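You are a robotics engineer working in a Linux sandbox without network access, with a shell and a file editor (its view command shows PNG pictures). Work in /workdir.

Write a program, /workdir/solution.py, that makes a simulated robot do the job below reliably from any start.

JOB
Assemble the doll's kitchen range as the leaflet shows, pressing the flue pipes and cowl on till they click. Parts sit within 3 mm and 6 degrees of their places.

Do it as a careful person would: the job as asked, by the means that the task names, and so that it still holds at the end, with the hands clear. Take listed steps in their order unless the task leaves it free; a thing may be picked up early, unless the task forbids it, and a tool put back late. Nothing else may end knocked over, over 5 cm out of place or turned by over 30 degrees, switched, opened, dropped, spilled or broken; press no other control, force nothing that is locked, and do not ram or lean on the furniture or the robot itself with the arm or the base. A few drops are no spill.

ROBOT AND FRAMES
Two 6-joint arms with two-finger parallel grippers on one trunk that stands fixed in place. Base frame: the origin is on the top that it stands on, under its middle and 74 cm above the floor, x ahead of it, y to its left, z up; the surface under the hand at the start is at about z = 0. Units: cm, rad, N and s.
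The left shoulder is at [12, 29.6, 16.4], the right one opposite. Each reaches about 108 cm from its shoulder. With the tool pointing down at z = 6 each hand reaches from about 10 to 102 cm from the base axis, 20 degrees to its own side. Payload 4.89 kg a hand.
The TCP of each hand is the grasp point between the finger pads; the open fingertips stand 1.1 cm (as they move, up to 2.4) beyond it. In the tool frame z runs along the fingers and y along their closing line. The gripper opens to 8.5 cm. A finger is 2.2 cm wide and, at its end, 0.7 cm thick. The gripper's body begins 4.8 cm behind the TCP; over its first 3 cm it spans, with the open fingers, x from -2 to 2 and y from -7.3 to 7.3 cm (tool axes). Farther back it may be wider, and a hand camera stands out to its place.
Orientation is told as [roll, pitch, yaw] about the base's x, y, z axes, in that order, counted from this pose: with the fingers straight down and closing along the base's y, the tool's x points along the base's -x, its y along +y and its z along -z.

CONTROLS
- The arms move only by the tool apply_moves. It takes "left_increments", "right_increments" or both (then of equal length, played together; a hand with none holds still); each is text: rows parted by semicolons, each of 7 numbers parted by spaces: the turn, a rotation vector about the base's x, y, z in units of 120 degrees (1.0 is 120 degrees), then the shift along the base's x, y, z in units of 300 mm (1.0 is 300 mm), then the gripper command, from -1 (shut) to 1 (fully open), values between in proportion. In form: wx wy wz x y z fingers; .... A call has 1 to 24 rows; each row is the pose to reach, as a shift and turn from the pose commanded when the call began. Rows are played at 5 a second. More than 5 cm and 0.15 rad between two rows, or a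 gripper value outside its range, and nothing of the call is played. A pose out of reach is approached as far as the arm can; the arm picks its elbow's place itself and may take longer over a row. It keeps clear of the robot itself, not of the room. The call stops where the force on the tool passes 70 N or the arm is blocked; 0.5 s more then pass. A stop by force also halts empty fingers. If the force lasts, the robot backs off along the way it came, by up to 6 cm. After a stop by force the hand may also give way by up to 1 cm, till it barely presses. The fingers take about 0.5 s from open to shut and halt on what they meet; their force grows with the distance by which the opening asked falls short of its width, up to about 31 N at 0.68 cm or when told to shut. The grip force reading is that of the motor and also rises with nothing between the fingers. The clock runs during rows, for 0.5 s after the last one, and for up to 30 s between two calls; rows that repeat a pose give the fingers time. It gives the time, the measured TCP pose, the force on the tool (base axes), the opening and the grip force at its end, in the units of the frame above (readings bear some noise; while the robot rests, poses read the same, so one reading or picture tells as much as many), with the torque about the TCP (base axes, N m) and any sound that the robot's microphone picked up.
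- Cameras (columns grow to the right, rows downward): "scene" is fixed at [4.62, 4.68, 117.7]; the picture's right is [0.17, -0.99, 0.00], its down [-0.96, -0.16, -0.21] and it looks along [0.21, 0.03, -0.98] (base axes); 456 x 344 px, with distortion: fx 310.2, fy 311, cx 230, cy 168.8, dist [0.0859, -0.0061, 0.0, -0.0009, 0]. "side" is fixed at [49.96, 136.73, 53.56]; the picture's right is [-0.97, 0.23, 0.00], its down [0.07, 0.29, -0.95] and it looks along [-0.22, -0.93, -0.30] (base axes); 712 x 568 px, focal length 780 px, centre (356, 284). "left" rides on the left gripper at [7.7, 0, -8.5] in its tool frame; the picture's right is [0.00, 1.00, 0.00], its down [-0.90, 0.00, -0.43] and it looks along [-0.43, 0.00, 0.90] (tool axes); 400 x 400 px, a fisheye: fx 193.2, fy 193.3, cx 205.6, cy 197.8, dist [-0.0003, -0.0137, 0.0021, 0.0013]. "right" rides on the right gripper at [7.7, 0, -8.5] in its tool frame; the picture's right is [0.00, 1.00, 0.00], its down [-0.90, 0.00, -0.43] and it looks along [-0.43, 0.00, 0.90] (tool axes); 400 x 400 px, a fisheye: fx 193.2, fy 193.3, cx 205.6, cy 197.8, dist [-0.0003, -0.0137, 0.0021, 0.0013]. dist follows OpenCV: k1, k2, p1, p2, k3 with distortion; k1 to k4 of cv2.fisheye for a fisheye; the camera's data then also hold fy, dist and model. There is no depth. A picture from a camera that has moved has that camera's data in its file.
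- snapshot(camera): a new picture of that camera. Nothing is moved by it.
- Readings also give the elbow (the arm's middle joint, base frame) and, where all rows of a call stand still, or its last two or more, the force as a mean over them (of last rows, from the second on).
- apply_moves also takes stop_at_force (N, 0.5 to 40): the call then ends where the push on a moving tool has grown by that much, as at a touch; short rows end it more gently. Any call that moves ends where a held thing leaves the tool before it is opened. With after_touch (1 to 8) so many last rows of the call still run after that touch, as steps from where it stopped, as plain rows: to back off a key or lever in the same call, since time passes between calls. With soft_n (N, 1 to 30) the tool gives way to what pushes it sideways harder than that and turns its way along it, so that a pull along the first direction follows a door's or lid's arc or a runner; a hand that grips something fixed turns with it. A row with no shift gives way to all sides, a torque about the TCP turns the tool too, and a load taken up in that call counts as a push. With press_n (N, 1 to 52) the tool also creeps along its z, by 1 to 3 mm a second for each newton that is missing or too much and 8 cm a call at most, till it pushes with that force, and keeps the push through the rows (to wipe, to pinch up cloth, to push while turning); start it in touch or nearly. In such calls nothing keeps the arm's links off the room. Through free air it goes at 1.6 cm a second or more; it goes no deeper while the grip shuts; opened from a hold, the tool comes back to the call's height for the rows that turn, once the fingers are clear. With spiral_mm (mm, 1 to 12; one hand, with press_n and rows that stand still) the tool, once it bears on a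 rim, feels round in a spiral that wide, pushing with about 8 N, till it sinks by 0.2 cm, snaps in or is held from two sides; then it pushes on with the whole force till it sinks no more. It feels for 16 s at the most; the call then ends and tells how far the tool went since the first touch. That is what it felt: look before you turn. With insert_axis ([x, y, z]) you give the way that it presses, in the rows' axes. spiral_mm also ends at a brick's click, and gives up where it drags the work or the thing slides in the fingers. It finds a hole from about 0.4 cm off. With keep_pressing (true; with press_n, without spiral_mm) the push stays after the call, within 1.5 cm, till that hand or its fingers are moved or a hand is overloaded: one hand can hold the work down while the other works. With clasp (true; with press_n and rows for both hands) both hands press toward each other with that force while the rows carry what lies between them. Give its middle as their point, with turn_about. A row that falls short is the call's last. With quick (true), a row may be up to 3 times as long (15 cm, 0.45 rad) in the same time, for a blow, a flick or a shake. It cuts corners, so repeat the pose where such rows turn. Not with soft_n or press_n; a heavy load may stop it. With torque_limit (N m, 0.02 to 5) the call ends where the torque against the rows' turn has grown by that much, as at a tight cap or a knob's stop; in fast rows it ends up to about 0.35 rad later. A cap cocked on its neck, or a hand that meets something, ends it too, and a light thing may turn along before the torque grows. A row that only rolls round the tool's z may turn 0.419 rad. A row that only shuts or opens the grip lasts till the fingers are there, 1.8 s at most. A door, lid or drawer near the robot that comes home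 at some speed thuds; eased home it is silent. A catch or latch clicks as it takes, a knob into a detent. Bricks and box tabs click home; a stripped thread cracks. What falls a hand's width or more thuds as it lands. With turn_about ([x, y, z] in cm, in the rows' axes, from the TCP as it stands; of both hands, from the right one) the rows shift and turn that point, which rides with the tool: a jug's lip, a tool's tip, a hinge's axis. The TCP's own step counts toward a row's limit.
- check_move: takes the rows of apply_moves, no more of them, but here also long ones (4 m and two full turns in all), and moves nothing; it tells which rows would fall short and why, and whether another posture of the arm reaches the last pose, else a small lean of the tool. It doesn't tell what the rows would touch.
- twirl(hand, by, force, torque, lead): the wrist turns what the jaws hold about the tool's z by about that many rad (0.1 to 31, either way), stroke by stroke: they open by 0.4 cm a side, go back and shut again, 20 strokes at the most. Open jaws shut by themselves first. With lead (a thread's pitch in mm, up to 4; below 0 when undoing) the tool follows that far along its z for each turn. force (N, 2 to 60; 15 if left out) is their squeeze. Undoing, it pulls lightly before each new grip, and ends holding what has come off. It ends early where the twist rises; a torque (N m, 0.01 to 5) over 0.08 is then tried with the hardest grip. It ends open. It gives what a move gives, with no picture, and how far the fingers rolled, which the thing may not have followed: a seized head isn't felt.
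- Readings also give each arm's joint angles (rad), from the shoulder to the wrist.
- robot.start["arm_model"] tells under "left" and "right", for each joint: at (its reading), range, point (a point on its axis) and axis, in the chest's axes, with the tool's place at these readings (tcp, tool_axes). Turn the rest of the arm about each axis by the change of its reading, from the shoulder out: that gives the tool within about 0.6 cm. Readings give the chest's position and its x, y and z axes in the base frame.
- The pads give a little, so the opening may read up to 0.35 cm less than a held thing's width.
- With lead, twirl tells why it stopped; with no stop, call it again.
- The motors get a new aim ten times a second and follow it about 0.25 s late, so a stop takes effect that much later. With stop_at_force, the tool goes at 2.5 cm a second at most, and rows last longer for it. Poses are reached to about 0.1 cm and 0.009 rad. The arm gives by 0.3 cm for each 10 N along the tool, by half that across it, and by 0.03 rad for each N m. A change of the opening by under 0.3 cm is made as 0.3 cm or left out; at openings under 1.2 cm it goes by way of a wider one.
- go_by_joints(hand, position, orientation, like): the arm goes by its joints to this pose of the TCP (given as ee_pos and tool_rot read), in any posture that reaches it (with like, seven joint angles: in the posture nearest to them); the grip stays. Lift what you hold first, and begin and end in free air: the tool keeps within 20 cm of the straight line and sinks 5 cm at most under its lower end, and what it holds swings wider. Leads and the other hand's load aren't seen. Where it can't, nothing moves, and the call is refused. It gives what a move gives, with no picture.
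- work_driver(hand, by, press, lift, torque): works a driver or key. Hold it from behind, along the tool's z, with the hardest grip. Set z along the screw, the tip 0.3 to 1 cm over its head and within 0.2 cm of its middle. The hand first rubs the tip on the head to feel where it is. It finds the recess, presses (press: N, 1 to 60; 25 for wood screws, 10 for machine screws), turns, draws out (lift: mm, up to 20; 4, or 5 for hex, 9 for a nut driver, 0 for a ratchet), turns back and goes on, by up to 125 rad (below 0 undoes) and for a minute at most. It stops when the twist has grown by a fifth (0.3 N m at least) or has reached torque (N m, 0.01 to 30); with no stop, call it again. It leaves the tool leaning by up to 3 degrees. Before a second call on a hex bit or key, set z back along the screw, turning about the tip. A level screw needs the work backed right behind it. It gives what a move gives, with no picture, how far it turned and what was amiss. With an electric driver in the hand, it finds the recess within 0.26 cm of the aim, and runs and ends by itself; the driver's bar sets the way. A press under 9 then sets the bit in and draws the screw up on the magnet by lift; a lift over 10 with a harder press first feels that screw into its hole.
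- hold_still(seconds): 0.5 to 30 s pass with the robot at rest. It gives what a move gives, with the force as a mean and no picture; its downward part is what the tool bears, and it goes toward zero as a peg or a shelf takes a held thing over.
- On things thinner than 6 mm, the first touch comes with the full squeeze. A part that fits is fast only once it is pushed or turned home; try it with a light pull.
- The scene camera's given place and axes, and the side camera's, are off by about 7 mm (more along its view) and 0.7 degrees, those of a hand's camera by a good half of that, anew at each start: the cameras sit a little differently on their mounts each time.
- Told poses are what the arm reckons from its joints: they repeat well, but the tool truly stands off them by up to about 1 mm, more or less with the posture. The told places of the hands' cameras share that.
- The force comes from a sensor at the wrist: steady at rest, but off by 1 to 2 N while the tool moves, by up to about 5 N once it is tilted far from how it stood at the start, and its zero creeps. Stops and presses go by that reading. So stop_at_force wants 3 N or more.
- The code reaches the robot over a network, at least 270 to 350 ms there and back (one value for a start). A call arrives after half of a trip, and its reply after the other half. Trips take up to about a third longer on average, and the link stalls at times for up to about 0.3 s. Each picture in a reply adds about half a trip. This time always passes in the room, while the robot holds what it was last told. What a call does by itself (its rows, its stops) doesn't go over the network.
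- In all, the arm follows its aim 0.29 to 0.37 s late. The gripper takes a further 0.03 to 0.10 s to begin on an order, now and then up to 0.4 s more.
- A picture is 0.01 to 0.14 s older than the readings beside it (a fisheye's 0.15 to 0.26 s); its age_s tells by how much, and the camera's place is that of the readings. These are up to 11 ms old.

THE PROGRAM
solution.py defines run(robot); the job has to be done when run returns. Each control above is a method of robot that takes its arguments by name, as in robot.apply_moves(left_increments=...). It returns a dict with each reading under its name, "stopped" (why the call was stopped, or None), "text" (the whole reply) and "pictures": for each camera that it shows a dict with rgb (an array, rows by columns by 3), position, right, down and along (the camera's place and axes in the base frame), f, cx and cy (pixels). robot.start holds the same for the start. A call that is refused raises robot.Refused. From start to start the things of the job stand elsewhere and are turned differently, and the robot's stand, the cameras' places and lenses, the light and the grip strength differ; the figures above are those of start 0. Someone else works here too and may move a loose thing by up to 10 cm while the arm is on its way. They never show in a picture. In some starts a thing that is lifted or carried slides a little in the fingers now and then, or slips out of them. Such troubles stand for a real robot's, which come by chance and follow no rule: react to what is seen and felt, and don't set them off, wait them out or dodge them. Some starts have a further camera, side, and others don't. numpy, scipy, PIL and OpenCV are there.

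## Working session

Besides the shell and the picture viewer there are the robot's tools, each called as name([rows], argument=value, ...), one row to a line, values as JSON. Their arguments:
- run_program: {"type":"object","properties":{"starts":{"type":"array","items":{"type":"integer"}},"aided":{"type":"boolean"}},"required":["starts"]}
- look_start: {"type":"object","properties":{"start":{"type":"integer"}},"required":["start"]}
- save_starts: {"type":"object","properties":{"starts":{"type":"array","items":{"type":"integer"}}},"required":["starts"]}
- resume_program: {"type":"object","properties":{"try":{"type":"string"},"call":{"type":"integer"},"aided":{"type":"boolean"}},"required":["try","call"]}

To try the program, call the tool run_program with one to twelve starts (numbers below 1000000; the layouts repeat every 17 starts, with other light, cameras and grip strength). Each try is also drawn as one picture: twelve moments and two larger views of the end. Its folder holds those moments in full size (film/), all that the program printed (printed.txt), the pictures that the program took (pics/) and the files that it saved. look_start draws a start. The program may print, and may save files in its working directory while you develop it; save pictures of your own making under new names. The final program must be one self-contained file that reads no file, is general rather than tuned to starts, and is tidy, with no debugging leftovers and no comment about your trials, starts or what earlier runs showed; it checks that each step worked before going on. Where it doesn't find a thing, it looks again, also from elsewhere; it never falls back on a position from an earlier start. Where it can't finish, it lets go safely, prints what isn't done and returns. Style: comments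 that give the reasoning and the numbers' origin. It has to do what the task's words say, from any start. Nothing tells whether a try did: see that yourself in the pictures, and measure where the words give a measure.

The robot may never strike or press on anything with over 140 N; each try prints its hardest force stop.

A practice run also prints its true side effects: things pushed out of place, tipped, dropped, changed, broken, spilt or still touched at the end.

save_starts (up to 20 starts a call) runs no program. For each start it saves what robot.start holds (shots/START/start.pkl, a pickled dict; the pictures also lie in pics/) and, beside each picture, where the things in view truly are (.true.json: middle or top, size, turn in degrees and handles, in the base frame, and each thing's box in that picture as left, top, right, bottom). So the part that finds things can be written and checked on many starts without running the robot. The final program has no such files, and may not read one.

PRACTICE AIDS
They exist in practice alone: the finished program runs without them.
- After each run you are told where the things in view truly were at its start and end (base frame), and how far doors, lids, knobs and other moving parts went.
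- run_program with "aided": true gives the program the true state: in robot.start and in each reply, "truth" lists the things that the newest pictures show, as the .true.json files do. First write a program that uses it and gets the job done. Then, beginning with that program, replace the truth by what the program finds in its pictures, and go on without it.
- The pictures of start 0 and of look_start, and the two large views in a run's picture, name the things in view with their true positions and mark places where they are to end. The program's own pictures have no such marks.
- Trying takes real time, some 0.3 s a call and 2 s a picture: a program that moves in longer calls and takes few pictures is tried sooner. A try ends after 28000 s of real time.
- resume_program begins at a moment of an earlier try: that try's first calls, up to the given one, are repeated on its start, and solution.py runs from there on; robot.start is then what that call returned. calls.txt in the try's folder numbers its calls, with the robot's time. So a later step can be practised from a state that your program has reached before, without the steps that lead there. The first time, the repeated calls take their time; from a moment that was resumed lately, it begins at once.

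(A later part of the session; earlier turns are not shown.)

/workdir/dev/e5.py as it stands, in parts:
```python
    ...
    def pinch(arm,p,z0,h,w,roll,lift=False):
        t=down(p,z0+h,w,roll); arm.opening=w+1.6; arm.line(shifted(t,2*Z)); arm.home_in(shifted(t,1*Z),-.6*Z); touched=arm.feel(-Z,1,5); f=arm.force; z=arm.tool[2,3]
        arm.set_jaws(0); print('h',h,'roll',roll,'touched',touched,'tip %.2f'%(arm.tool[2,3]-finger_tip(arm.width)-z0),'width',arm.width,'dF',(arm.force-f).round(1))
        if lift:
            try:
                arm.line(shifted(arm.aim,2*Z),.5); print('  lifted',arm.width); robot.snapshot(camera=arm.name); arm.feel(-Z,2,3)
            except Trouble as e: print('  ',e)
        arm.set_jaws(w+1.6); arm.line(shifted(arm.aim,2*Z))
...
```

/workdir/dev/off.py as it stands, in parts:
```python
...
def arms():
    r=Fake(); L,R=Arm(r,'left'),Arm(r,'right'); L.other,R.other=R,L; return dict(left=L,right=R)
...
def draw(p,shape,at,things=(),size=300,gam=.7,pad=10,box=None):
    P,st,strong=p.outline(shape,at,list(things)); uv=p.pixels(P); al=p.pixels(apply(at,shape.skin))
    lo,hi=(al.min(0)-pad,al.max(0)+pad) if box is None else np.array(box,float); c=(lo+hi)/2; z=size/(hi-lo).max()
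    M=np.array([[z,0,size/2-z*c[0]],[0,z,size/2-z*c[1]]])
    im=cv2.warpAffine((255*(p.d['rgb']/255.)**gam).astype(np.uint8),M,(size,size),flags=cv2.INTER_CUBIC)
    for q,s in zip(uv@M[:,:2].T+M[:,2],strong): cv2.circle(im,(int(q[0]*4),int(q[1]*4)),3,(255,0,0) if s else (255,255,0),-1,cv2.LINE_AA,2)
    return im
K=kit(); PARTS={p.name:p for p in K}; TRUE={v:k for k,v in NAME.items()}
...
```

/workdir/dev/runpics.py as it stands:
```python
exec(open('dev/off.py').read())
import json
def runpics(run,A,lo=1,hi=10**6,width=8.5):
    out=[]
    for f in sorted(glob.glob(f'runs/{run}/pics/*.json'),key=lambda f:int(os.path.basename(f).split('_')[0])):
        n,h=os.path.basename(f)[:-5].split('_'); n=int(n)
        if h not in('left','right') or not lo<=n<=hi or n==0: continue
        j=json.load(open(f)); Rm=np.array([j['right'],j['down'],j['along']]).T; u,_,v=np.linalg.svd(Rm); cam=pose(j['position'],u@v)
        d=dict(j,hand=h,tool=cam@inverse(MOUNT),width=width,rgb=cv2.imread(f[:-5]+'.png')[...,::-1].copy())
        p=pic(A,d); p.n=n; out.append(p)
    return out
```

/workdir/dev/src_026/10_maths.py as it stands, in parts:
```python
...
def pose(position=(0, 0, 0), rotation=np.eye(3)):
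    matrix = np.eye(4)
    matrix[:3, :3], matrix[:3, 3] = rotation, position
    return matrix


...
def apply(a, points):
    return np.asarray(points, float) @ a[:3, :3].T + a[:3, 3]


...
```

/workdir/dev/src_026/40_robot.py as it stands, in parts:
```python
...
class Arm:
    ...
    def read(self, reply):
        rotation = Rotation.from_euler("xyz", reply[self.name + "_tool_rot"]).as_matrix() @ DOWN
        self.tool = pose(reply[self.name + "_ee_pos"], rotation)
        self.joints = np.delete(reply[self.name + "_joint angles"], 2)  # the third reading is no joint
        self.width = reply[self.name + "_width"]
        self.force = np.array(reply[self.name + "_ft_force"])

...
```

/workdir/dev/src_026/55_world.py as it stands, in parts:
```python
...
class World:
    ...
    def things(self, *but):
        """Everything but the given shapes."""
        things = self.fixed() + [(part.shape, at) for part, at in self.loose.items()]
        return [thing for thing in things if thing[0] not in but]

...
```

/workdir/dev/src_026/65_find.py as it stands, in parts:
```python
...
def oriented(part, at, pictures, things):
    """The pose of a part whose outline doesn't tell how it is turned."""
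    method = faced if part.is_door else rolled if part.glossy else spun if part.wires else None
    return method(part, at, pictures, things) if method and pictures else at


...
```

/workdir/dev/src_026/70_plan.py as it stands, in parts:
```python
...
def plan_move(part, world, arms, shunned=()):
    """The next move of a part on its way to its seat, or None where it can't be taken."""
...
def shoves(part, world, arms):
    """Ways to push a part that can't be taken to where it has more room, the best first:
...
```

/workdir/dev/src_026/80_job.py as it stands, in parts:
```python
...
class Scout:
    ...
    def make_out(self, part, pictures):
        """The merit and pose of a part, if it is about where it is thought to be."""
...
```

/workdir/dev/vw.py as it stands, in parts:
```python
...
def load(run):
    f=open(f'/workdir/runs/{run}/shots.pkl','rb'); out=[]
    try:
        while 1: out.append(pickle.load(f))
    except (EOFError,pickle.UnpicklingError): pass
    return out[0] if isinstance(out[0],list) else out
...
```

run_program(starts=[118,127,129,130,131,132,133,134,135,136,137,138])

```text
start 118: the program ran to its end; ended at 1109 s after 622 calls; force stops 0; side effects: none; picture: runs/026_start118/film.png
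truly, at the start (base frame, cm): fire grate middle [8.3, 6.0, 0.7], turned 51.0 degrees; glowing coal heap middle [5.0, 23.8, 0.9], turned -21.0 degrees; loaf tin middle [10.1, 27.3, 1.1], turned -89.0 degrees; ash pan middle [30.1, 22.0, 1.8], turned -90.0 degrees; fire door panel middle [38.1, 38.3, 1.3], turned -23.0 degrees; oven door panel middle [37.0, 32.0, 3.7], turned -90.0 degrees; hob plate middle [39.1, 19.5, 1.9], turned -90.0 degrees; hotplate cover middle [19.8, -33.0, 1.5], turned 147.0 degrees; stew pot middle [16.1, -21.7, 1.6], turned -61.0 degrees; stew pot lid middle [26.3, -28.9, 1.9], turned 26.0 degrees; tiny kettle middle [43.4, -2.0, 3.0], turned 41.0 degrees; long flue pipe middle [26.9, -6.7, 1.7], turned -107.0 degrees; brass flue pipe middle [41.5, -18.1, 1.7], turned 130.0 degrees; flue cowl middle [39.5, 5.7, 2.0], turned 70.0 degrees; range leaflet middle [60.7, 4.9, 13.3], turned -88.0 degrees; beige project board middle [33.5, 7.0, 1.1], turned -90.0 degrees
truly, at the end (base frame, cm): fire grate middle [25.5, 10.7, 6.2], turned -90.0 degrees; glowing coal heap middle [25.4, 10.7, 6.7], turned -82.0 degrees; loaf tin middle [25.3, 4.6, 4.8], turned -90.0 degrees; ash pan middle [24.2, 10.7, 4.6], turned -90.0 degrees; fire door panel middle [38.2, 38.4, 1.3], turned -24.0 degrees; oven door panel middle [22.4, 4.6, 6.5], turned -90.0 degrees; hob plate middle [39.1, 19.5, 1.9], turned -90.0 degrees; hotplate cover middle [19.8, -33.1, 1.5], turned 147.0 degrees; stew pot middle [16.0, -21.7, 1.6], turned -60.0 degrees; stew pot lid middle [26.3, -28.9, 1.9], turned 26.0 degrees; tiny kettle middle [43.4, -2.0, 3.0], turned 41.0 degrees; long flue pipe middle [26.9, -6.7, 1.7], turned -107.0 degrees; brass flue pipe middle [41.5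, -18.1, 1.7], turned 130.0 degrees; flue cowl middle [39.5, 5.7, 2.0], turned 70.0 degrees
Stopped, since the fire door did not stay in its place. Not done: fire door, hob, long pipe, brass pipe, cowl, pot, cover, kettle, lid

start 127: the program ran to its end; ended at 1669 s after 936 calls; force stops 0; side effects: none; picture: runs/026_start127/film.png
truly, at the start (base frame, cm): fire grate middle [16.2, 20.1, 1.3], turned 128.0 degrees; glowing coal heap middle [18.1, 25.9, 1.8], turned 179.0 degrees; loaf tin middle [27.2, 22.6, 2.0], turned -55.0 degrees; ash pan middle [28.5, 4.1, 1.8], turned 115.0 degrees; fire door panel middle [32.6, 15.7, 1.3], turned 121.0 degrees; oven door panel middle [37.0, 12.0, 3.7], turned -90.0 degrees; hob plate middle [40.2, -6.7, 1.9], turned 93.0 degrees; hotplate cover middle [7.0, -13.2, 1.1], turned 131.0 degrees; stew pot middle [20.0, -31.9, 2.2], turned -46.0 degrees; stew pot lid middle [13.0, -19.3, 1.0], turned -15.0 degrees; tiny kettle middle [29.6, -32.7, 3.0], turned 8.0 degrees; long flue pipe middle [38.0, -26.8, 1.7], turned 132.0 degrees; brass flue pipe middle [38.2, -47.5, 1.7], turned 114.0 degrees; flue cowl middle [46.4, -17.5, 2.0], turned 113.0 degrees; range leaflet middle [60.4, -16.8, 13.3], turned -92.0 degrees; beige project board middle [33.5, -13.0, 1.1], turned -90.0 degrees
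truly, at the end (base frame, cm): fire grate middle [25.5, -9.3, 6.2], turned 90.0 degrees; glowing coal heap middle [25.5, -9.3, 6.7], turned -57.0 degrees; loaf tin middle [25.3, -15.5, 4.8], turned -91.0 degrees; ash pan middle [24.2, -9.2, 4.6], turned -90.0 degrees; fire door panel middle [22.4, -9.2, 7.4], turned -90.0 degrees; oven door panel middle [22.4, -15.3, 6.5], turned -90.0 degrees; hob plate middle [25.2, -12.9, 9.8], turned -90.0 degrees; hotplate cover middle [24.6, -8.8, 10.6], turned -140.0 degrees; stew pot middle [24.5, -12.9, 10.8], turned 89.0 degrees; stew pot lid middle [24.5, -12.9, 12.5], turned -151.0 degrees; tiny kettle middle [24.5, -17.4, 11.6], turned -90.0 degrees; long flue pipe middle [27.1, -12.9, 13.0], turned 26.0 degrees; brass flue pipe middle [27.1, -12.9, 17.0], turned 27.0 degrees; flue cowl middle [27.1, -12.9, 19.0], turned 134.0 degrees; range leaflet middle [60.4, -16.8, 13.3], turned -92.0 degrees
Looking for the cowl again, since the cowl is no longer there.
The range is assembled.

start 129: the program ran to its end; ended at 1463 s after 819 calls; force stops 0; side effects: none; picture: runs/026_start129/film.png
truly, at the start (base frame, cm): fire grate middle [11.0, 11.6, 0.7], turned 104.0 degrees; glowing coal heap middle [6.2, 24.6, 0.9], turned 39.0 degrees; loaf tin middle [20.1, 36.3, 2.0], turned -166.0 degrees; ash pan middle [38.8, 23.7, 1.8], turned 90.0 degrees; fire door panel middle [46.2, 31.8, 1.3], turned 67.0 degrees; oven door panel middle [37.0, 32.0, 3.7], turned -90.0 degrees; hob plate middle [41.4, 1.1, 1.9], turned -64.0 degrees; hotplate cover middle [23.0, -11.6, 2.0], turned 8.0 degrees; stew pot middle [21.3, -30.1, 2.2], turned -105.0 degrees; stew pot lid middle [12.4, -5.5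, 1.0], turned 55.0 degrees; tiny kettle middle [43.1, -14.9, 3.0], turned 7.0 degrees; long flue pipe middle [45.8, -10.1, 1.7], turned -139.0 degrees; brass flue pipe middle [36.6, -19.7, 1.7], turned 139.0 degrees; flue cowl middle [32.9, 13.3, 2.0], turned -7.0 degrees; range leaflet middle [60.9, 4.9, 13.3], turned -90.0 degrees
truly, at the end (base frame, cm): fire grate middle [25.6, 10.7, 6.2], turned -90.0 degrees; glowing coal heap middle [25.6, 10.6, 6.7], turned -104.0 degrees; loaf tin middle [25.4, 4.5, 4.8], turned -90.0 degrees; ash pan middle [24.2, 10.7, 4.6], turned -90.0 degrees; fire door panel middle [22.4, 10.7, 7.4], turned -90.0 degrees; oven door panel middle [22.3, 4.6, 6.5], turned -90.0 degrees; hob plate middle [25.2, 7.0, 9.8], turned -91.0 degrees; hotplate cover middle [24.5, 11.1, 10.6], turned 98.0 degrees; stew pot middle [24.5, 7.1, 10.8], turned 90.0 degrees; stew pot lid middle [24.5, 7.1, 12.5], turned 129.0 degrees; tiny kettle middle [24.4, 2.5, 11.6], turned -89.0 degrees; long flue pipe middle [27.1, 7.0, 13.0], turned 31.0 degrees; brass flue pipe middle [27.1, 7.0, 17.0], turned -92.0 degrees; flue cowl middle [27.1, 7.0, 19.0], turned 23.0 degrees
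Looking for the loaf tin again, since the loaf tin is no longer there.
The range is assembled.

start 130: the program ran to its end; ended at 1769 s after 958 calls; force stops 0; side effects: none; picture: runs/026_start130/film.png
truly, at the start (base frame, cm): fire grate middle [25.6, 20.4, 1.6], turned -90.0 degrees; glowing coal heap middle [16.7, 32.4, 1.4], turned -36.0 degrees; loaf tin middle [15.3, 21.6, 1.5], turned 33.0 degrees; ash pan middle [39.2, 0.2, 1.8], turned -55.0 degrees; fire door panel middle [44.7, 38.3, 1.3], turned 87.0 degrees; oven door panel middle [37.0, 32.0, 3.7], turned -90.0 degrees; hob plate middle [38.0, 14.6, 1.9], turned -60.0 degrees; hotplate cover middle [20.5, -33.1, 1.5], turned -10.0 degrees; stew pot middle [26.1, -28.3, 2.2], turned 125.0 degrees; stew pot lid middle [24.1, -17.9, 1.9], turned -75.0 degrees; tiny kettle middle [45.4, -8.0, 3.0], turned 18.0 degrees; long flue pipe middle [32.9, -5.1, 1.7], turned 169.0 degrees; brass flue pipe middle [33.9, -28.0, 1.7], turned 116.0 degrees; flue cowl middle [28.1, -10.4, 2.0], turned -11.0 degrees; range leaflet middle [61.1, -3.1, 13.3], turned -92.0 degrees; beige project board middle [33.5, 7.0, 1.1], turned -90.0 degrees
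truly, at the end (base frame, cm): fire grate middle [25.4, 10.7, 6.2], turned 1.0 degrees; glowing coal heap middle [25.4, 10.7, 6.7], turned -128.0 degrees; loaf tin middle [25.3, 4.5, 4.8], turned 90.0 degrees; ash pan middle [24.2, 10.7, 4.6], turned -90.0 degrees; fire door panel middle [22.4, 10.7, 7.4], turned -90.0 degrees; oven door panel middle [22.3, 4.6, 6.5], turned -90.0 degrees; hob plate middle [25.0, 6.9, 9.8], turned -90.0 degrees; hotplate cover middle [24.4, 11.0, 10.6], turned 35.0 degrees; stew pot middle [24.3, 7.0, 10.8], turned -90.0 degrees; stew pot lid middle [24.4, 7.0, 12.5], turned 0.0 degrees; tiny kettle middle [24.4, 2.4, 11.6], turned -91.0 degrees; long flue pipe middle [26.9, 6.9, 13.0], turned 109.0 degrees; brass flue pipe middle [26.9, 6.9, 17.0], turned 173.0 degrees; flue cowl middle [26.9, 6.9, 19.0], turned 6.0 degrees
Looking for the grate again, since stopped in row 22 (right hand): the held thing left the tool; the commanded pose is now the measured one.
Looking for the ash pan again, since stopped in row 6 (right hand): the held thing left the tool; the commanded pose is now the measured one.
Looking for the hob again, since stopped in row 7 (left hand): the held thing left the tool; the commanded pose is now the measured one.
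The range is assembled.

start 131: the program ran to its end; ended at 1678 s after 930 calls; force stops 0; side effects: none; picture: runs/026_start131/film.png
truly, at the start (base frame, cm): fire grate middle [19.9, 33.8, 1.6], turned -123.0 degrees; glowing coal heap middle [25.4, 23.3, 1.8], turned 151.0 degrees; loaf tin middle [19.1, 24.9, 2.0], turned -4.0 degrees; ash pan middle [30.1, 12.0, 1.8], turned -90.0 degrees; fire door panel middle [41.7, 24.5, 1.3], turned -115.0 degrees; oven door panel middle [37.0, 22.0, 3.7], turned -90.0 degrees; hob plate middle [39.1, 9.5, 1.9], turned -90.0 degrees; hotplate cover middle [13.9, -7.1, 1.1], turned 97.0 degrees; stew pot middle [12.7, -16.3, 1.3], turned -41.0 degrees; stew pot lid middle [21.2, -27.1, 1.9], turned -25.0 degrees; tiny kettle middle [36.9, -2.7, 3.0], turned 87.0 degrees; long flue pipe middle [31.8, -10.0, 1.7], turned 149.0 degrees; brass flue pipe middle [27.4, -29.1, 1.7], turned 100.0 degrees; flue cowl middle [39.9, -14.4, 2.0], turned 138.0 degrees; range leaflet middle [61.4, -4.3, 13.3], turned -90.0 degrees
truly, at the end (base frame, cm): fire grate middle [25.4, 0.7, 6.2], turned 0.0 degrees; glowing coal heap middle [25.3, 0.8, 6.7], turned 101.0 degrees; loaf tin middle [25.4, -5.3, 4.8], turned -89.0 degrees; ash pan middle [24.2, 0.7, 4.6], turned -90.0 degrees; fire door panel middle [22.3, 0.7, 7.4], turned -90.0 degrees; oven door panel middle [22.4, -5.4, 6.5], turned -90.0 degrees; hob plate middle [25.2, -3.0, 9.8], turned -90.0 degrees; hotplate cover middle [24.6, 1.2, 10.6], turned 98.0 degrees; stew pot middle [24.5, -3.0, 10.8], turned 89.0 degrees; stew pot lid middle [24.5, -2.9, 12.5], turned 156.0 degrees; tiny kettle middle [24.6, -7.5, 11.6], turned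 -91.0 degrees; long flue pipe middle [27.1, -3.0, 13.0], turned 71.0 degrees; brass flue pipe middle [27.1, -3.0, 17.0], turned -112.0 degrees; flue cowl middle [27.1, -3.0, 19.0], turned 154.0 degrees
The range is assembled.

start 132: the program ran to its end; ended at 1516 s after 854 calls; force stops 0; side effects: none; picture: runs/026_start132/film.png
truly, at the start (base frame, cm): fire grate middle [10.7, 24.3, 0.7], turned -169.0 degrees; glowing coal heap middle [10.6, 2.2, 0.9], turned -153.0 degrees; loaf tin middle [24.8, 30.0, 2.0], turned -136.0 degrees; ash pan middle [41.0, 19.7, 1.8], turned -85.0 degrees; fire door panel middle [47.8, 25.8, 1.3], turned 31.0 degrees; oven door panel middle [37.0, 27.0, 3.7], turned -90.0 degrees; hob plate middle [38.4, -4.1, 1.9], turned -154.0 degrees; hotplate cover middle [26.2, -25.3, 2.0], turned 84.0 degrees; stew pot middle [17.7, -21.1, 2.2], turned 122.0 degrees; stew pot lid middle [20.0, -30.9, 1.9], turned -136.0 degrees; tiny kettle middle [45.5, 13.2, 3.0], turned -42.0 degrees; long flue pipe middle [33.8, -16.6, 1.7], turned -147.0 degrees; brass flue pipe middle [37.7, -20.5, 1.7], turned 157.0 degrees; flue cowl middle [26.2, -16.9, 2.0], turned 29.0 degrees; range leaflet middle [60.6, 0.9, 13.3], turned -88.0 degrees; beige project board middle [33.5, 2.0, 1.1], turned -90.0 degrees
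truly, at the end (base frame, cm): fire grate middle [25.6, 5.6, 6.2], turned 90.0 degrees; glowing coal heap middle [25.5, 5.6, 6.7], turned -103.0 degrees; loaf tin middle [25.4, -0.5, 4.8], turned -91.0 degrees; ash pan middle [24.2, 5.7, 4.6], turned -90.0 degrees; fire door panel middle [22.4, 5.7, 7.4], turned -91.0 degrees; oven door panel middle [22.4, -0.4, 6.5], turned -90.0 degrees; hob plate middle [25.2, 1.9, 9.8], turned -90.0 degrees; hotplate cover middle [24.5, 6.0, 10.6], turned 26.0 degrees; stew pot middle [24.5, 2.0, 10.8], turned -91.0 degrees; stew pot lid middle [24.4, 2.0, 12.5], turned 59.0 degrees; tiny kettle middle [24.4, -2.5, 11.6], turned -91.0 degrees; long flue pipe middle [27.1, 1.9, 13.0], turned 145.0 degrees; brass flue pipe middle [27.1, 1.9, 17.0], turned -69.0 degrees; flue cowl middle [27.1, 1.9, 19.0], turned 89.0 degrees
The range is assembled.

start 133: the program ran to its end; ended at 1849 s after 989 calls; force stops 0; side effects: none; picture: runs/026_start133/film.png
truly, at the start (base frame, cm): fire grate middle [11.9, 22.5, 0.7], turned 89.0 degrees; glowing coal heap middle [10.6, 0.5, 0.9], turned 33.0 degrees; loaf tin middle [27.4, 44.2, 2.0], turned -169.0 degrees; ash pan middle [38.9, -1.8, 1.8], turned 112.0 degrees; fire door panel middle [45.9, 12.7, 1.3], turned -83.0 degrees; oven door panel middle [37.0, 32.0, 3.7], turned -90.0 degrees; hob plate middle [39.1, 19.5, 1.9], turned -90.0 degrees; hotplate cover middle [23.5, -25.5, 2.0], turned -51.0 degrees; stew pot middle [17.9, -13.3, 2.2], turned -59.0 degrees; stew pot lid middle [16.6, -25.7, 1.5], turned -82.0 degrees; tiny kettle middle [27.1, -8.4, 3.0], turned -113.0 degrees; long flue pipe middle [26.8, -14.5, 1.7], turned 103.0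 degrees; brass flue pipe middle [29.2, -27.9, 1.7], turned 108.0 degrees; flue cowl middle [39.6, 6.9, 2.0], turned -28.0 degrees; range leaflet middle [59.8, 7.0, 13.3], turned -90.0 degrees; beige project board middle [33.5, 7.0, 1.1], turned -90.0 degrees
truly, at the end (base frame, cm): fire grate middle [25.6, 10.7, 6.2], turned 0.0 degrees; glowing coal heap middle [25.6, 10.7, 6.7], turned 75.0 degrees; loaf tin middle [25.4, 4.7, 4.8], turned -90.0 degrees; ash pan middle [24.2, 10.7, 4.6], turned -90.0 degrees; fire door panel middle [22.4, 10.7, 7.4], turned -90.0 degrees; oven door panel middle [22.4, 4.6, 6.5], turned -90.0 degrees; hob plate middle [25.2, 7.0, 9.8], turned -90.0 degrees; hotplate cover middle [24.4, 11.1, 10.6], turned -6.0 degrees; stew pot middle [24.4, 7.0, 10.8], turned 90.0 degrees; stew pot lid middle [24.4, 6.9, 12.5], turned 87.0 degrees; tiny kettle middle [24.4, 2.5, 11.6], turned -89.0 degrees; long flue pipe middle [27.1, 6.9, 13.0], turned 67.0 degrees; brass flue pipe middle [27.1, 6.9, 17.0], turned 69.0 degrees; flue cowl middle [27.1, 6.9, 19.0], turned -14.0 degrees
Looking for the kettle again, since the kettle did not go in.
The range is assembled.

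start 134: the program ran to its end; ended at 1930 s after 1054 calls; force stops 0; side effects: none; picture: runs/026_start134/film.png
truly, at the start (base frame, cm): fire grate middle [16.7, 25.0, 1.4], turned 123.0 degrees; glowing coal heap middle [14.0, 10.2, 0.9], turned -153.0 degrees; loaf tin middle [26.6, 26.8, 2.0], turned 150.0 degrees; ash pan middle [46.6, 3.7, 1.8], turned -175.0 degrees; fire door panel middle [43.5, 21.9, 1.3], turned -89.0 degrees; oven door panel middle [37.0, 22.0, 3.7], turned -90.0 degrees; hob plate middle [35.9, -7.5, 1.9], turned -88.0 degrees; hotplate cover middle [10.0, -0.4, 1.1], turned -120.0 degrees; stew pot middle [10.2, -7.3, 1.3], turned -87.0 degrees; stew pot lid middle [19.6, -40.5, 1.9], turned -12.0 degrees; tiny kettle middle [41.6, -25.4, 3.0], turned -104.0 degrees; long flue pipe middle [32.7, 4.4, 1.7], turned 109.0 degrees; brass flue pipe middle [30.6, -39.5, 1.7], turned 125.0 degrees; flue cowl middle [43.6, -12.7, 2.0], turned 43.0 degrees; range leaflet middle [59.9, 2.4, 13.3], turned -90.0 degrees; beige project board middle [33.5, -3.0, 1.1], turned -90.0 degrees
truly, at the end (base frame, cm): fire grate middle [25.6, 0.7, 6.2], turned 180.0 degrees; glowing coal heap middle [25.6, 0.7, 6.7], turned 131.0 degrees; loaf tin middle [25.4, -5.3, 4.8], turned 90.0 degrees; ash pan middle [24.3, 0.8, 4.6], turned -90.0 degrees; fire door panel middle [22.5, 0.7, 7.4], turned -90.0 degrees; oven door panel middle [22.5, -5.4, 6.5], turned -91.0 degrees; hob plate middle [25.3, -3.0, 9.8], turned -90.0 degrees; hotplate cover middle [24.6, 1.1, 10.6], turned -2.0 degrees; stew pot middle [24.6, -2.9, 10.8], turned 89.0 degrees; stew pot lid middle [24.6, -3.0, 12.5], turned -162.0 degrees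; tiny kettle middle [24.6, -7.4, 11.6], turned -90.0 degrees; long flue pipe middle [27.2, -3.0, 13.0], turned -75.0 degrees; brass flue pipe middle [27.2, -3.0, 17.0], turned -68.0 degrees; flue cowl middle [27.2, -3.0, 19.0], turned 30.0 degrees
Looking for the grate again, since the grate is no longer there.
The range is assembled.

start 135: the program ran to its end; ended at 1755 s after 945 calls; force stops 0; side effects: none; picture: runs/026_start135/film.png
truly, at the start (base frame, cm): fire grate middle [8.3, 6.0, 0.7], turned 51.0 degrees; glowing coal heap middle [5.0, 23.8, 0.9], turned -21.0 degrees; loaf tin middle [10.1, 27.3, 1.1], turned -89.0 degrees; ash pan middle [30.1, 22.0, 1.8], turned -90.0 degrees; fire door panel middle [38.1, 38.3, 1.3], turned -23.0 degrees; oven door panel middle [37.0, 32.0, 3.7], turned -90.0 degrees; hob plate middle [39.1, 19.5, 1.9], turned -90.0 degrees; hotplate cover middle [19.8, -33.0, 1.5], turned 147.0 degrees; stew pot middle [16.1, -21.7, 1.6], turned -61.0 degrees; stew pot lid middle [26.3, -28.9, 1.9], turned 26.0 degrees; tiny kettle middle [43.4, -2.0, 3.0], turned 41.0 degrees; long flue pipe middle [26.9, -6.7, 1.7], turned -107.0 degrees; brass flue pipe middle [41.5, -18.1, 1.7], turned 130.0 degrees; flue cowl middle [39.5, 5.7, 2.0], turned 70.0 degrees; range leaflet middle [60.7, 4.9, 13.3], turned -88.0 degrees
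truly, at the end (base frame, cm): ash pan middle [24.2, 10.7, 4.6], turned -90.0 degrees; fire door panel middle [22.4, 10.7, 7.4], turned -91.0 degrees; oven door panel middle [22.3, 4.6, 6.5], turned -90.0 degrees; hob plate middle [25.1, 7.0, 9.8], turned -90.0 degrees; hotplate cover middle [24.4, 11.1, 10.6], turned -35.0 degrees; stew pot middle [24.4, 7.0, 10.8], turned 92.0 degrees; stew pot lid middle [24.3, 7.0, 12.5], turned 146.0 degrees; tiny kettle middle [24.4, 2.5, 11.6], turned -90.0 degrees; long flue pipe middle [27.0, 7.0, 13.0], turned -22.0 degrees; brass flue pipe middle [27.0, 7.0, 17.0], turned 23.0 degrees; flue cowl middle [27.0, 7.0, 19.0], turned 69.0 degrees
The range is assembled.

start 136: the program ran to its end; ended at 1635 s after 934 calls; force stops 0; side effects: none; picture: runs/026_start136/film.png
truly, at the start (base frame, cm): fire grate middle [18.4, 20.5, 1.6], turned 178.0 degrees; glowing coal heap middle [22.4, 37.9, 1.8], turned -165.0 degrees; loaf tin middle [2.7, 26.9, 1.1], turned 163.0 degrees; ash pan middle [28.0, 25.8, 1.8], turned 50.0 degrees; fire door panel middle [38.4, 39.8, 1.3], turned -114.0 degrees; oven door panel middle [37.0, 32.0, 3.7], turned -90.0 degrees; hob plate middle [39.1, 19.5, 1.9], turned -90.0 degrees; hotplate cover middle [10.4, -16.1, 1.1], turned 139.0 degrees; stew pot middle [23.2, -30.3, 2.2], turned 165.0 degrees; stew pot lid middle [9.9, 10.8, 1.0], turned -76.0 degrees; tiny kettle middle [43.6, 5.9, 3.0], turned -128.0 degrees; long flue pipe middle [38.9, -2.9, 1.7], turned -162.0 degrees; brass flue pipe middle [34.6, -16.3, 1.7], turned -116.0 degrees; flue cowl middle [41.4, -13.8, 2.0], turned -12.0 degrees; range leaflet middle [61.4, 2.4, 13.3], turned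 -90.0 degrees; beige project board middle [33.5, 7.0, 1.1], turned -90.0 degrees
truly, at the end (base frame, cm): fire grate middle [25.5, 10.7, 6.2], turned 0.0 degrees; glowing coal heap middle [25.5, 10.7, 6.7], turned -141.0 degrees; loaf tin middle [25.3, 4.7, 4.8], turned 91.0 degrees; ash pan middle [24.2, 10.7, 4.6], turned -90.0 degrees; fire door panel middle [22.4, 10.7, 7.4], turned -90.0 degrees; oven door panel middle [22.4, 4.6, 6.5], turned -90.0 degrees; hob plate middle [25.2, 7.0, 9.8], turned -90.0 degrees; hotplate cover middle [24.5, 11.0, 10.6], turned 155.0 degrees; stew pot middle [24.6, 7.0, 10.8], turned -90.0 degrees; stew pot lid middle [24.6, 7.1, 12.5], turned 89.0 degrees; tiny kettle middle [24.5, 2.4, 11.6], turned -89.0 degrees; long flue pipe middle [27.1, 6.9, 13.0], turned 18.0 degrees; brass flue pipe middle [27.1, 6.9, 17.0], turned -115.0 degrees; flue cowl middle [27.1, 6.9, 19.0], turned 33.0 degrees
Looking for the loaf tin again, since stopped in row 18 (right hand): the held thing left the tool; the commanded pose is now the measured one.
Looking for the loaf tin again, since the loaf tin is no longer there.
The range is assembled.

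start 137: the program ran to its end; ended at 2150 s after 1141 calls; force stops 0; side effects: none; picture: runs/026_start137/film.png
truly, at the start (base frame, cm): fire grate middle [17.6, 17.1, 1.6], turned -61.0 degrees; glowing coal heap middle [18.5, 31.2, 1.8], turned -117.0 degrees; loaf tin middle [24.5, 19.7, 2.0], turned -163.0 degrees; ash pan middle [37.0, 0.8, 1.8], turned -28.0 degrees; fire door panel middle [44.5, 23.3, 1.3], turned 32.0 degrees; oven door panel middle [37.0, 27.0, 3.7], turned -90.0 degrees; hob plate middle [39.1, 14.5, 1.9], turned -90.0 degrees; hotplate cover middle [8.9, 8.5, 1.1], turned 109.0 degrees; stew pot middle [24.2, -24.1, 2.2], turned -55.0 degrees; stew pot lid middle [16.1, -30.9, 1.2], turned 63.0 degrees; tiny kettle middle [27.6, -18.5, 3.0], turned 19.0 degrees; long flue pipe middle [44.0, -8.9, 1.7], turned -144.0 degrees; brass flue pipe middle [33.4, -22.6, 1.7], turned 138.0 degrees; flue cowl middle [43.5, -2.9, 2.0], turned 80.0 degrees; range leaflet middle [61.5, 6.0, 13.3], turned -90.0 degrees; beige project board middle [33.5, 2.0, 1.1], turned -90.0 degrees
truly, at the end (base frame, cm): fire grate middle [25.5, 5.7, 6.2], turned -89.0 degrees; glowing coal heap middle [25.4, 5.7, 6.7], turned -124.0 degrees; loaf tin middle [25.4, -0.3, 4.8], turned -90.0 degrees; ash pan middle [24.2, 5.7, 4.6], turned -90.0 degrees; fire door panel middle [22.4, 5.8, 7.4], turned -90.0 degrees; oven door panel middle [22.3, -0.4, 6.5], turned -90.0 degrees; hob plate middle [25.2, 2.0, 9.8], turned -90.0 degrees; hotplate cover middle [24.5, 6.1, 10.6], turned 93.0 degrees; stew pot middle [24.4, 1.9, 10.8], turned 90.0 degrees; stew pot lid middle [24.4, 1.9, 12.5], turned -163.0 degrees; tiny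 kettle middle [24.5, -2.6, 11.6], turned -90.0 degrees; long flue pipe middle [27.1, 2.0, 13.0], turned 94.0 degrees; brass flue pipe middle [27.1, 2.0, 17.0], turned -118.0 degrees; flue cowl middle [27.1, 2.0, 19.0], turned 95.0 degrees
Looking for the grate again, since the grate did not go in.
Looking for the kettle again, since stopped in row 11 (right hand): the held thing left the tool; the commanded pose is now the measured one.
Looking for the kettle again, since stopped in row 14 (left hand): the held thing left the tool; the commanded pose is now the measured one.
Looking for the kettle again, since the fingers met something on their way to the kettle.
The range is assembled.

start 138: the program ran to its end; ended at 2541 s after 1272 calls; force stops 0; side effects: range lid on the floor; picture: runs/026_start138/film.png
truly, at the start (base frame, cm): fire grate middle [3.8, 16.7, 0.7], turned 1.0 degrees; loaf tin middle [25.6, 43.1, 2.0], turned 144.0 degrees; ash pan middle [33.4, -7.0, 1.8], turned 134.0 degrees; fire door panel middle [41.3, 35.0, 1.3], turned -123.0 degrees; oven door panel middle [37.0, 32.0, 3.7], turned -90.0 degrees; hob plate middle [39.2, 5.5, 1.9], turned -98.0 degrees; hotplate cover middle [11.0, -3.6, 1.1], turned -121.0 degrees; stew pot middle [4.4, -26.6, 1.3], turned 98.0 degrees; stew pot lid middle [25.6, -6.1, 1.9], turned 165.0 degrees; tiny kettle middle [46.4, -14.3, 3.0], turned 171.0 degrees; long flue pipe middle [45.8, -3.9, 1.7], turned -123.0 degrees; brass flue pipe middle [36.5, -23.5, 1.7], turned 126.0 degrees; flue cowl middle [39.2, -13.6, 2.0], turned -95.0 degrees; range leaflet middle [60.5, 9.8, 13.3], turned -92.0 degrees; beige project board middle [33.5, 7.0, 1.1], turned -90.0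 degrees; range body middle [24.3, 7.0, 5.1], turned -90.0 degrees
truly, at the end (base frame, cm): fire grate middle [25.4, 10.7, 6.2], turned 0.0 degrees; loaf tin middle [25.3, 4.6, 4.8], turned 90.0 degrees; ash pan middle [24.2, 10.7, 4.6], turned -90.0 degrees; fire door panel middle [22.4, 10.7, 7.4], turned -90.0 degrees; oven door panel middle [22.3, 4.6, 6.5], turned -89.0 degrees; hob plate middle [25.1, 7.0, 9.8], turned -90.0 degrees; hotplate cover middle [24.4, 11.1, 10.6], turned 44.0 degrees; stew pot middle [24.5, 7.0, 10.8], turned 90.0 degrees; stew pot lid middle [-85.9, -34.1, -73.0], turned 66.0 degrees; tiny kettle middle [24.4, 2.5, 11.6], turned -91.0 degrees; long flue pipe middle [27.0, 7.0, 13.0], turned -172.0 degrees; brass flue pipe middle [27.0, 7.0, 17.0], turned -27.0 degrees; flue cowl middle [27.0, 7.0, 19.0], turned -80.0 degrees
Looking for the grate again, since the grate is no longer there.
Looking for the hob again, since stopped in row 7 (right hand): the held thing left the tool; the commanded pose is now the measured one.
Looking for the long pipe again, since stopped in row 6 (right hand): the held thing left the tool; the commanded pose is now the measured one.
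Looking for the lid again, since stopped in row 15 (right hand): the held thing left the tool; the commanded pose is now the measured one.
Looking for the lid again, since the lid can't be taken.
Looking for the lid again, since the lid was not found.
Looking for the lid again, since the lid was not found.
Stopped, since the lid was not found. Not done: lid
```

```bash
cd /workdir && cat > dev/t_118c.py <<'EOF'
exec(open('dev/runpics.py').read())
A=arms(); P=runpics('026_start118',A,lo=330)
print(' | '.join('%d%s %.0f,%.0f,%.0f'%(p.n,p.arm.name[0],*p.eye) for p in P))
EOF
./py dev/t_118c.py; tail -48 runs/026_start118/calls.txt | awk '{printf "%s %s %s | ",$1,$2,$4}'
```

```text
340r 8,11,15 | 366r 15,15,16 | 369r 18,3,16 | 372r 44,34,19 | 376r 37,40,20 | 388r 23,12,26 | 402r 13,9,18 | 405r 19,-1,20 | 408r 42,38,18 | 432l 45,41,17 | 448l 45,41,17 | 465l 45,41,17 | 481l 45,41,17 | 497l 45,40,17 | 514l 45,41,17 | 531l 45,41,17 | 547l 45,41,17 | 564l 45,41,17 | 580l 45,41,17 | 597l 44,41,17 | 613l 45,41,17 | 629l 44,40,17 | 645l 45,41,17 | 662l 45,41,17
575 1024.4 apply_moves | 576 1024.7 snapshot | 577 1028.8 apply_moves | 578 1029.2 check_move | 579 1032.0 apply_moves | 580 1033.6 apply_moves | 581 1037.4 apply_moves | 582 1038.8 apply_moves | 583 1040.5 apply_moves | 584 1042.3 apply_moves | 585 1042.8 check_move | 586 1045.0 apply_moves | 587 1047.0 apply_moves | 588 1047.4 check_move | 589 1049.0 apply_moves | 590 1049.4 check_move | 591 1052.6 apply_moves | 592 1052.9 snapshot | 593 1057.0 apply_moves | 594 1057.4 check_move | 595 1060.2 apply_moves | 596 1061.7 apply_moves | 597 1065.5 apply_moves | 598 1066.8 apply_moves | 599 1068.6 apply_moves | 600 1070.5 apply_moves | 601 1071.0 check_move | 602 1073.1 apply_moves | 603 1075.1 apply_moves | 604 1075.5 check_move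 | 605 1077.1 apply_moves | 606 1077.5 check_move | 607 1080.7 apply_moves | 608 1081.0 snapshot | 609 1084.8 apply_moves | 610 1085.2 check_move | 611 1088.0 apply_moves | 612 1089.6 apply_moves | 613 1093.3 apply_moves | 614 1094.7 apply_moves | 615 1096.3 apply_moves | 616 1098.1 apply_moves | 617 1098.5 check_move | 618 1100.6 apply_moves | 619 1101.1 check_move | 620 1101.4 check_move | 621 1107.2 apply_moves | 622 1108.7 apply_moves | 
```

View /workdir/runs/026_start118/film.png

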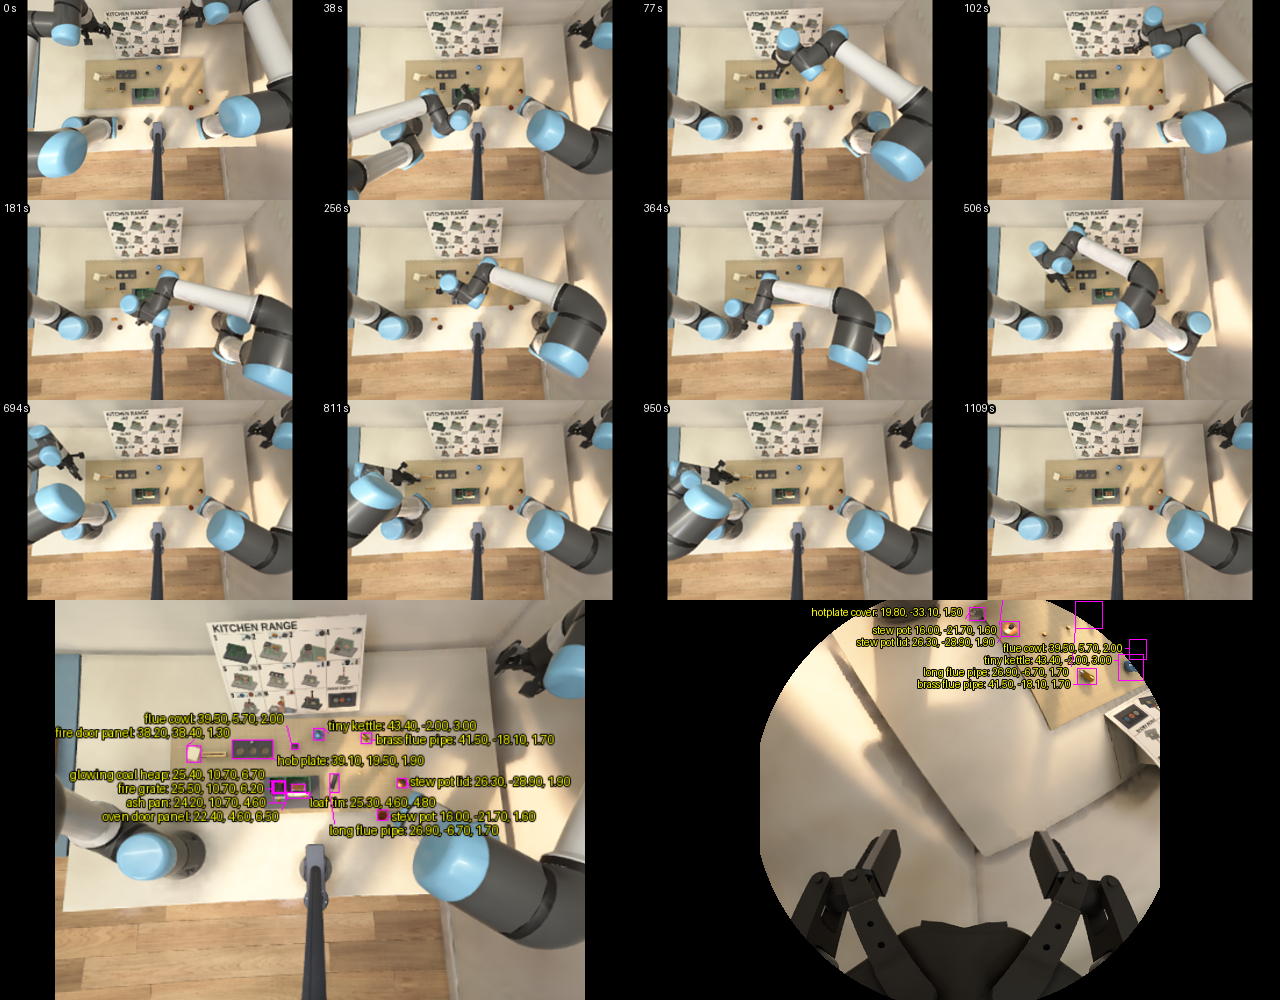

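```bash
cd /workdir && cat > dev/t_118c.py <<'EOF'
exec(open('dev/runpics.py').read())
A=arms(); C=pickle.load(open('/tmp/c118.pkl','rb'))
for h in A: A[h].mount=C['mount'][h]; A[h].aim=A[h].parked; A[h].joints=np.array(A[h].PARKED[h])
P={p.n:p for p in runpics('026_start118',A,lo=400)}
W=World(); W.range=W.board=C['at']; W.met=set(PARTS)
for p in K[:5]: W.fitted[p]=pose(p.seat)
W.loose={p:C['loose'][p.name] for p in K[5:]}
D=PARTS['fire door']; S=Scout.__new__(Scout); S.world=W; ims=[]
for n in (408,432,448,662):
    s,a=S.make_out(D,[P[n]]); a=oriented(D,a,[P[n]],W.things(D.shape)); W.loose[D]=a
    print(n,round(s,2),apply(a,D.shape.centre),a[:3,0],a[:3,2],'low',apply(a,D.shape.skin)[:,2].min())
    ims.append(draw(P[n],D.shape,a,[],size=300,pad=30,gam=1.2))
    if n==662: break
    t=time.process_time(); m=plan_move(D,W,[A['left'],A['right']]); print('  plan',m and (m.arm.name,m.final,m.grasp.pinch.point),time.process_time()-t)
    sh=next(shoves(D,W,[A['left'],A['right']]),None); print('  shove',sh[0].name,sh[1][:3,3],sh[1][:3,2],sh[1][:3,1],sh[2],flush=True)
cv2.imwrite('/tmp/a.png',np.hstack(ims)[...,::-1])
EOF
timeout 100 ./py dev/t_118c.py; grep -n "def feel" -A28 src/40_robot.py
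```

```text
408 0.87 [38.087 38.264  1.278] [-0.292  0.126  0.948] [-0.393 -0.919  0.001] low 0.8981528939607646
  plan None 1.136528709
  shove left [35.086 36.837  3.817] [-0.299 -0.299 -0.906] [-0.517  0.849 -0.109] [5.629 3.25  0.   ]
432 0.85 [38.104 38.324  1.282] [-0.292  0.131  0.947] [-0.392 -0.92   0.007] low 0.8945348429713805
  plan None 0.5621749349999998
  shove left [35.064 36.995  3.702] [-0.    -0.707 -0.707] [-0.707 -0.5    0.5  ] [4.596 4.596 0.   ]
448 0.87 [38.161 38.348  1.28 ] [-0.292  0.133  0.947] [-0.398 -0.917  0.006] low 0.8917113726534738
  plan None 0.5644578889999998
  shove left [35.16  36.921  3.817] [-0.299 -0.299 -0.906] [-0.517  0.849 -0.109] [5.629 3.25  0.   ]
662 0.83 [38.204 38.364  1.286] [-0.288  0.132  0.949] [-0.401 -0.916  0.005] low 0.9056182437807657
256:    def feel(self, direction, distance, force=4, slow=(0, 0.6)):
257-        """Moves until it touches, and tells whether it did. A stop comes 0.3 s late, so on
258-        the first and last stretch that are to be slow, rows of 1 mm keep the overshoot at 5 N."""
259-        stops = [0.0]
260-        while stops[-1] < distance:
261-            stops.append(min(distance, stops[-1] + (0.1 if not slow[0] <= stops[-1] <= distance - slow[1] - 0.4 else 0.4)))
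262-        return self.play([shifted(self.aim, direction * stop) for stop in stops[1:] + stops[-1:]], stop_at_force=force)
263-
264-    def set_jaws(self, opening):
265-        self.opening = float(np.clip(opening, 0, WIDE))
266-        self.play([self.aim] * 2)
267-
268-
```

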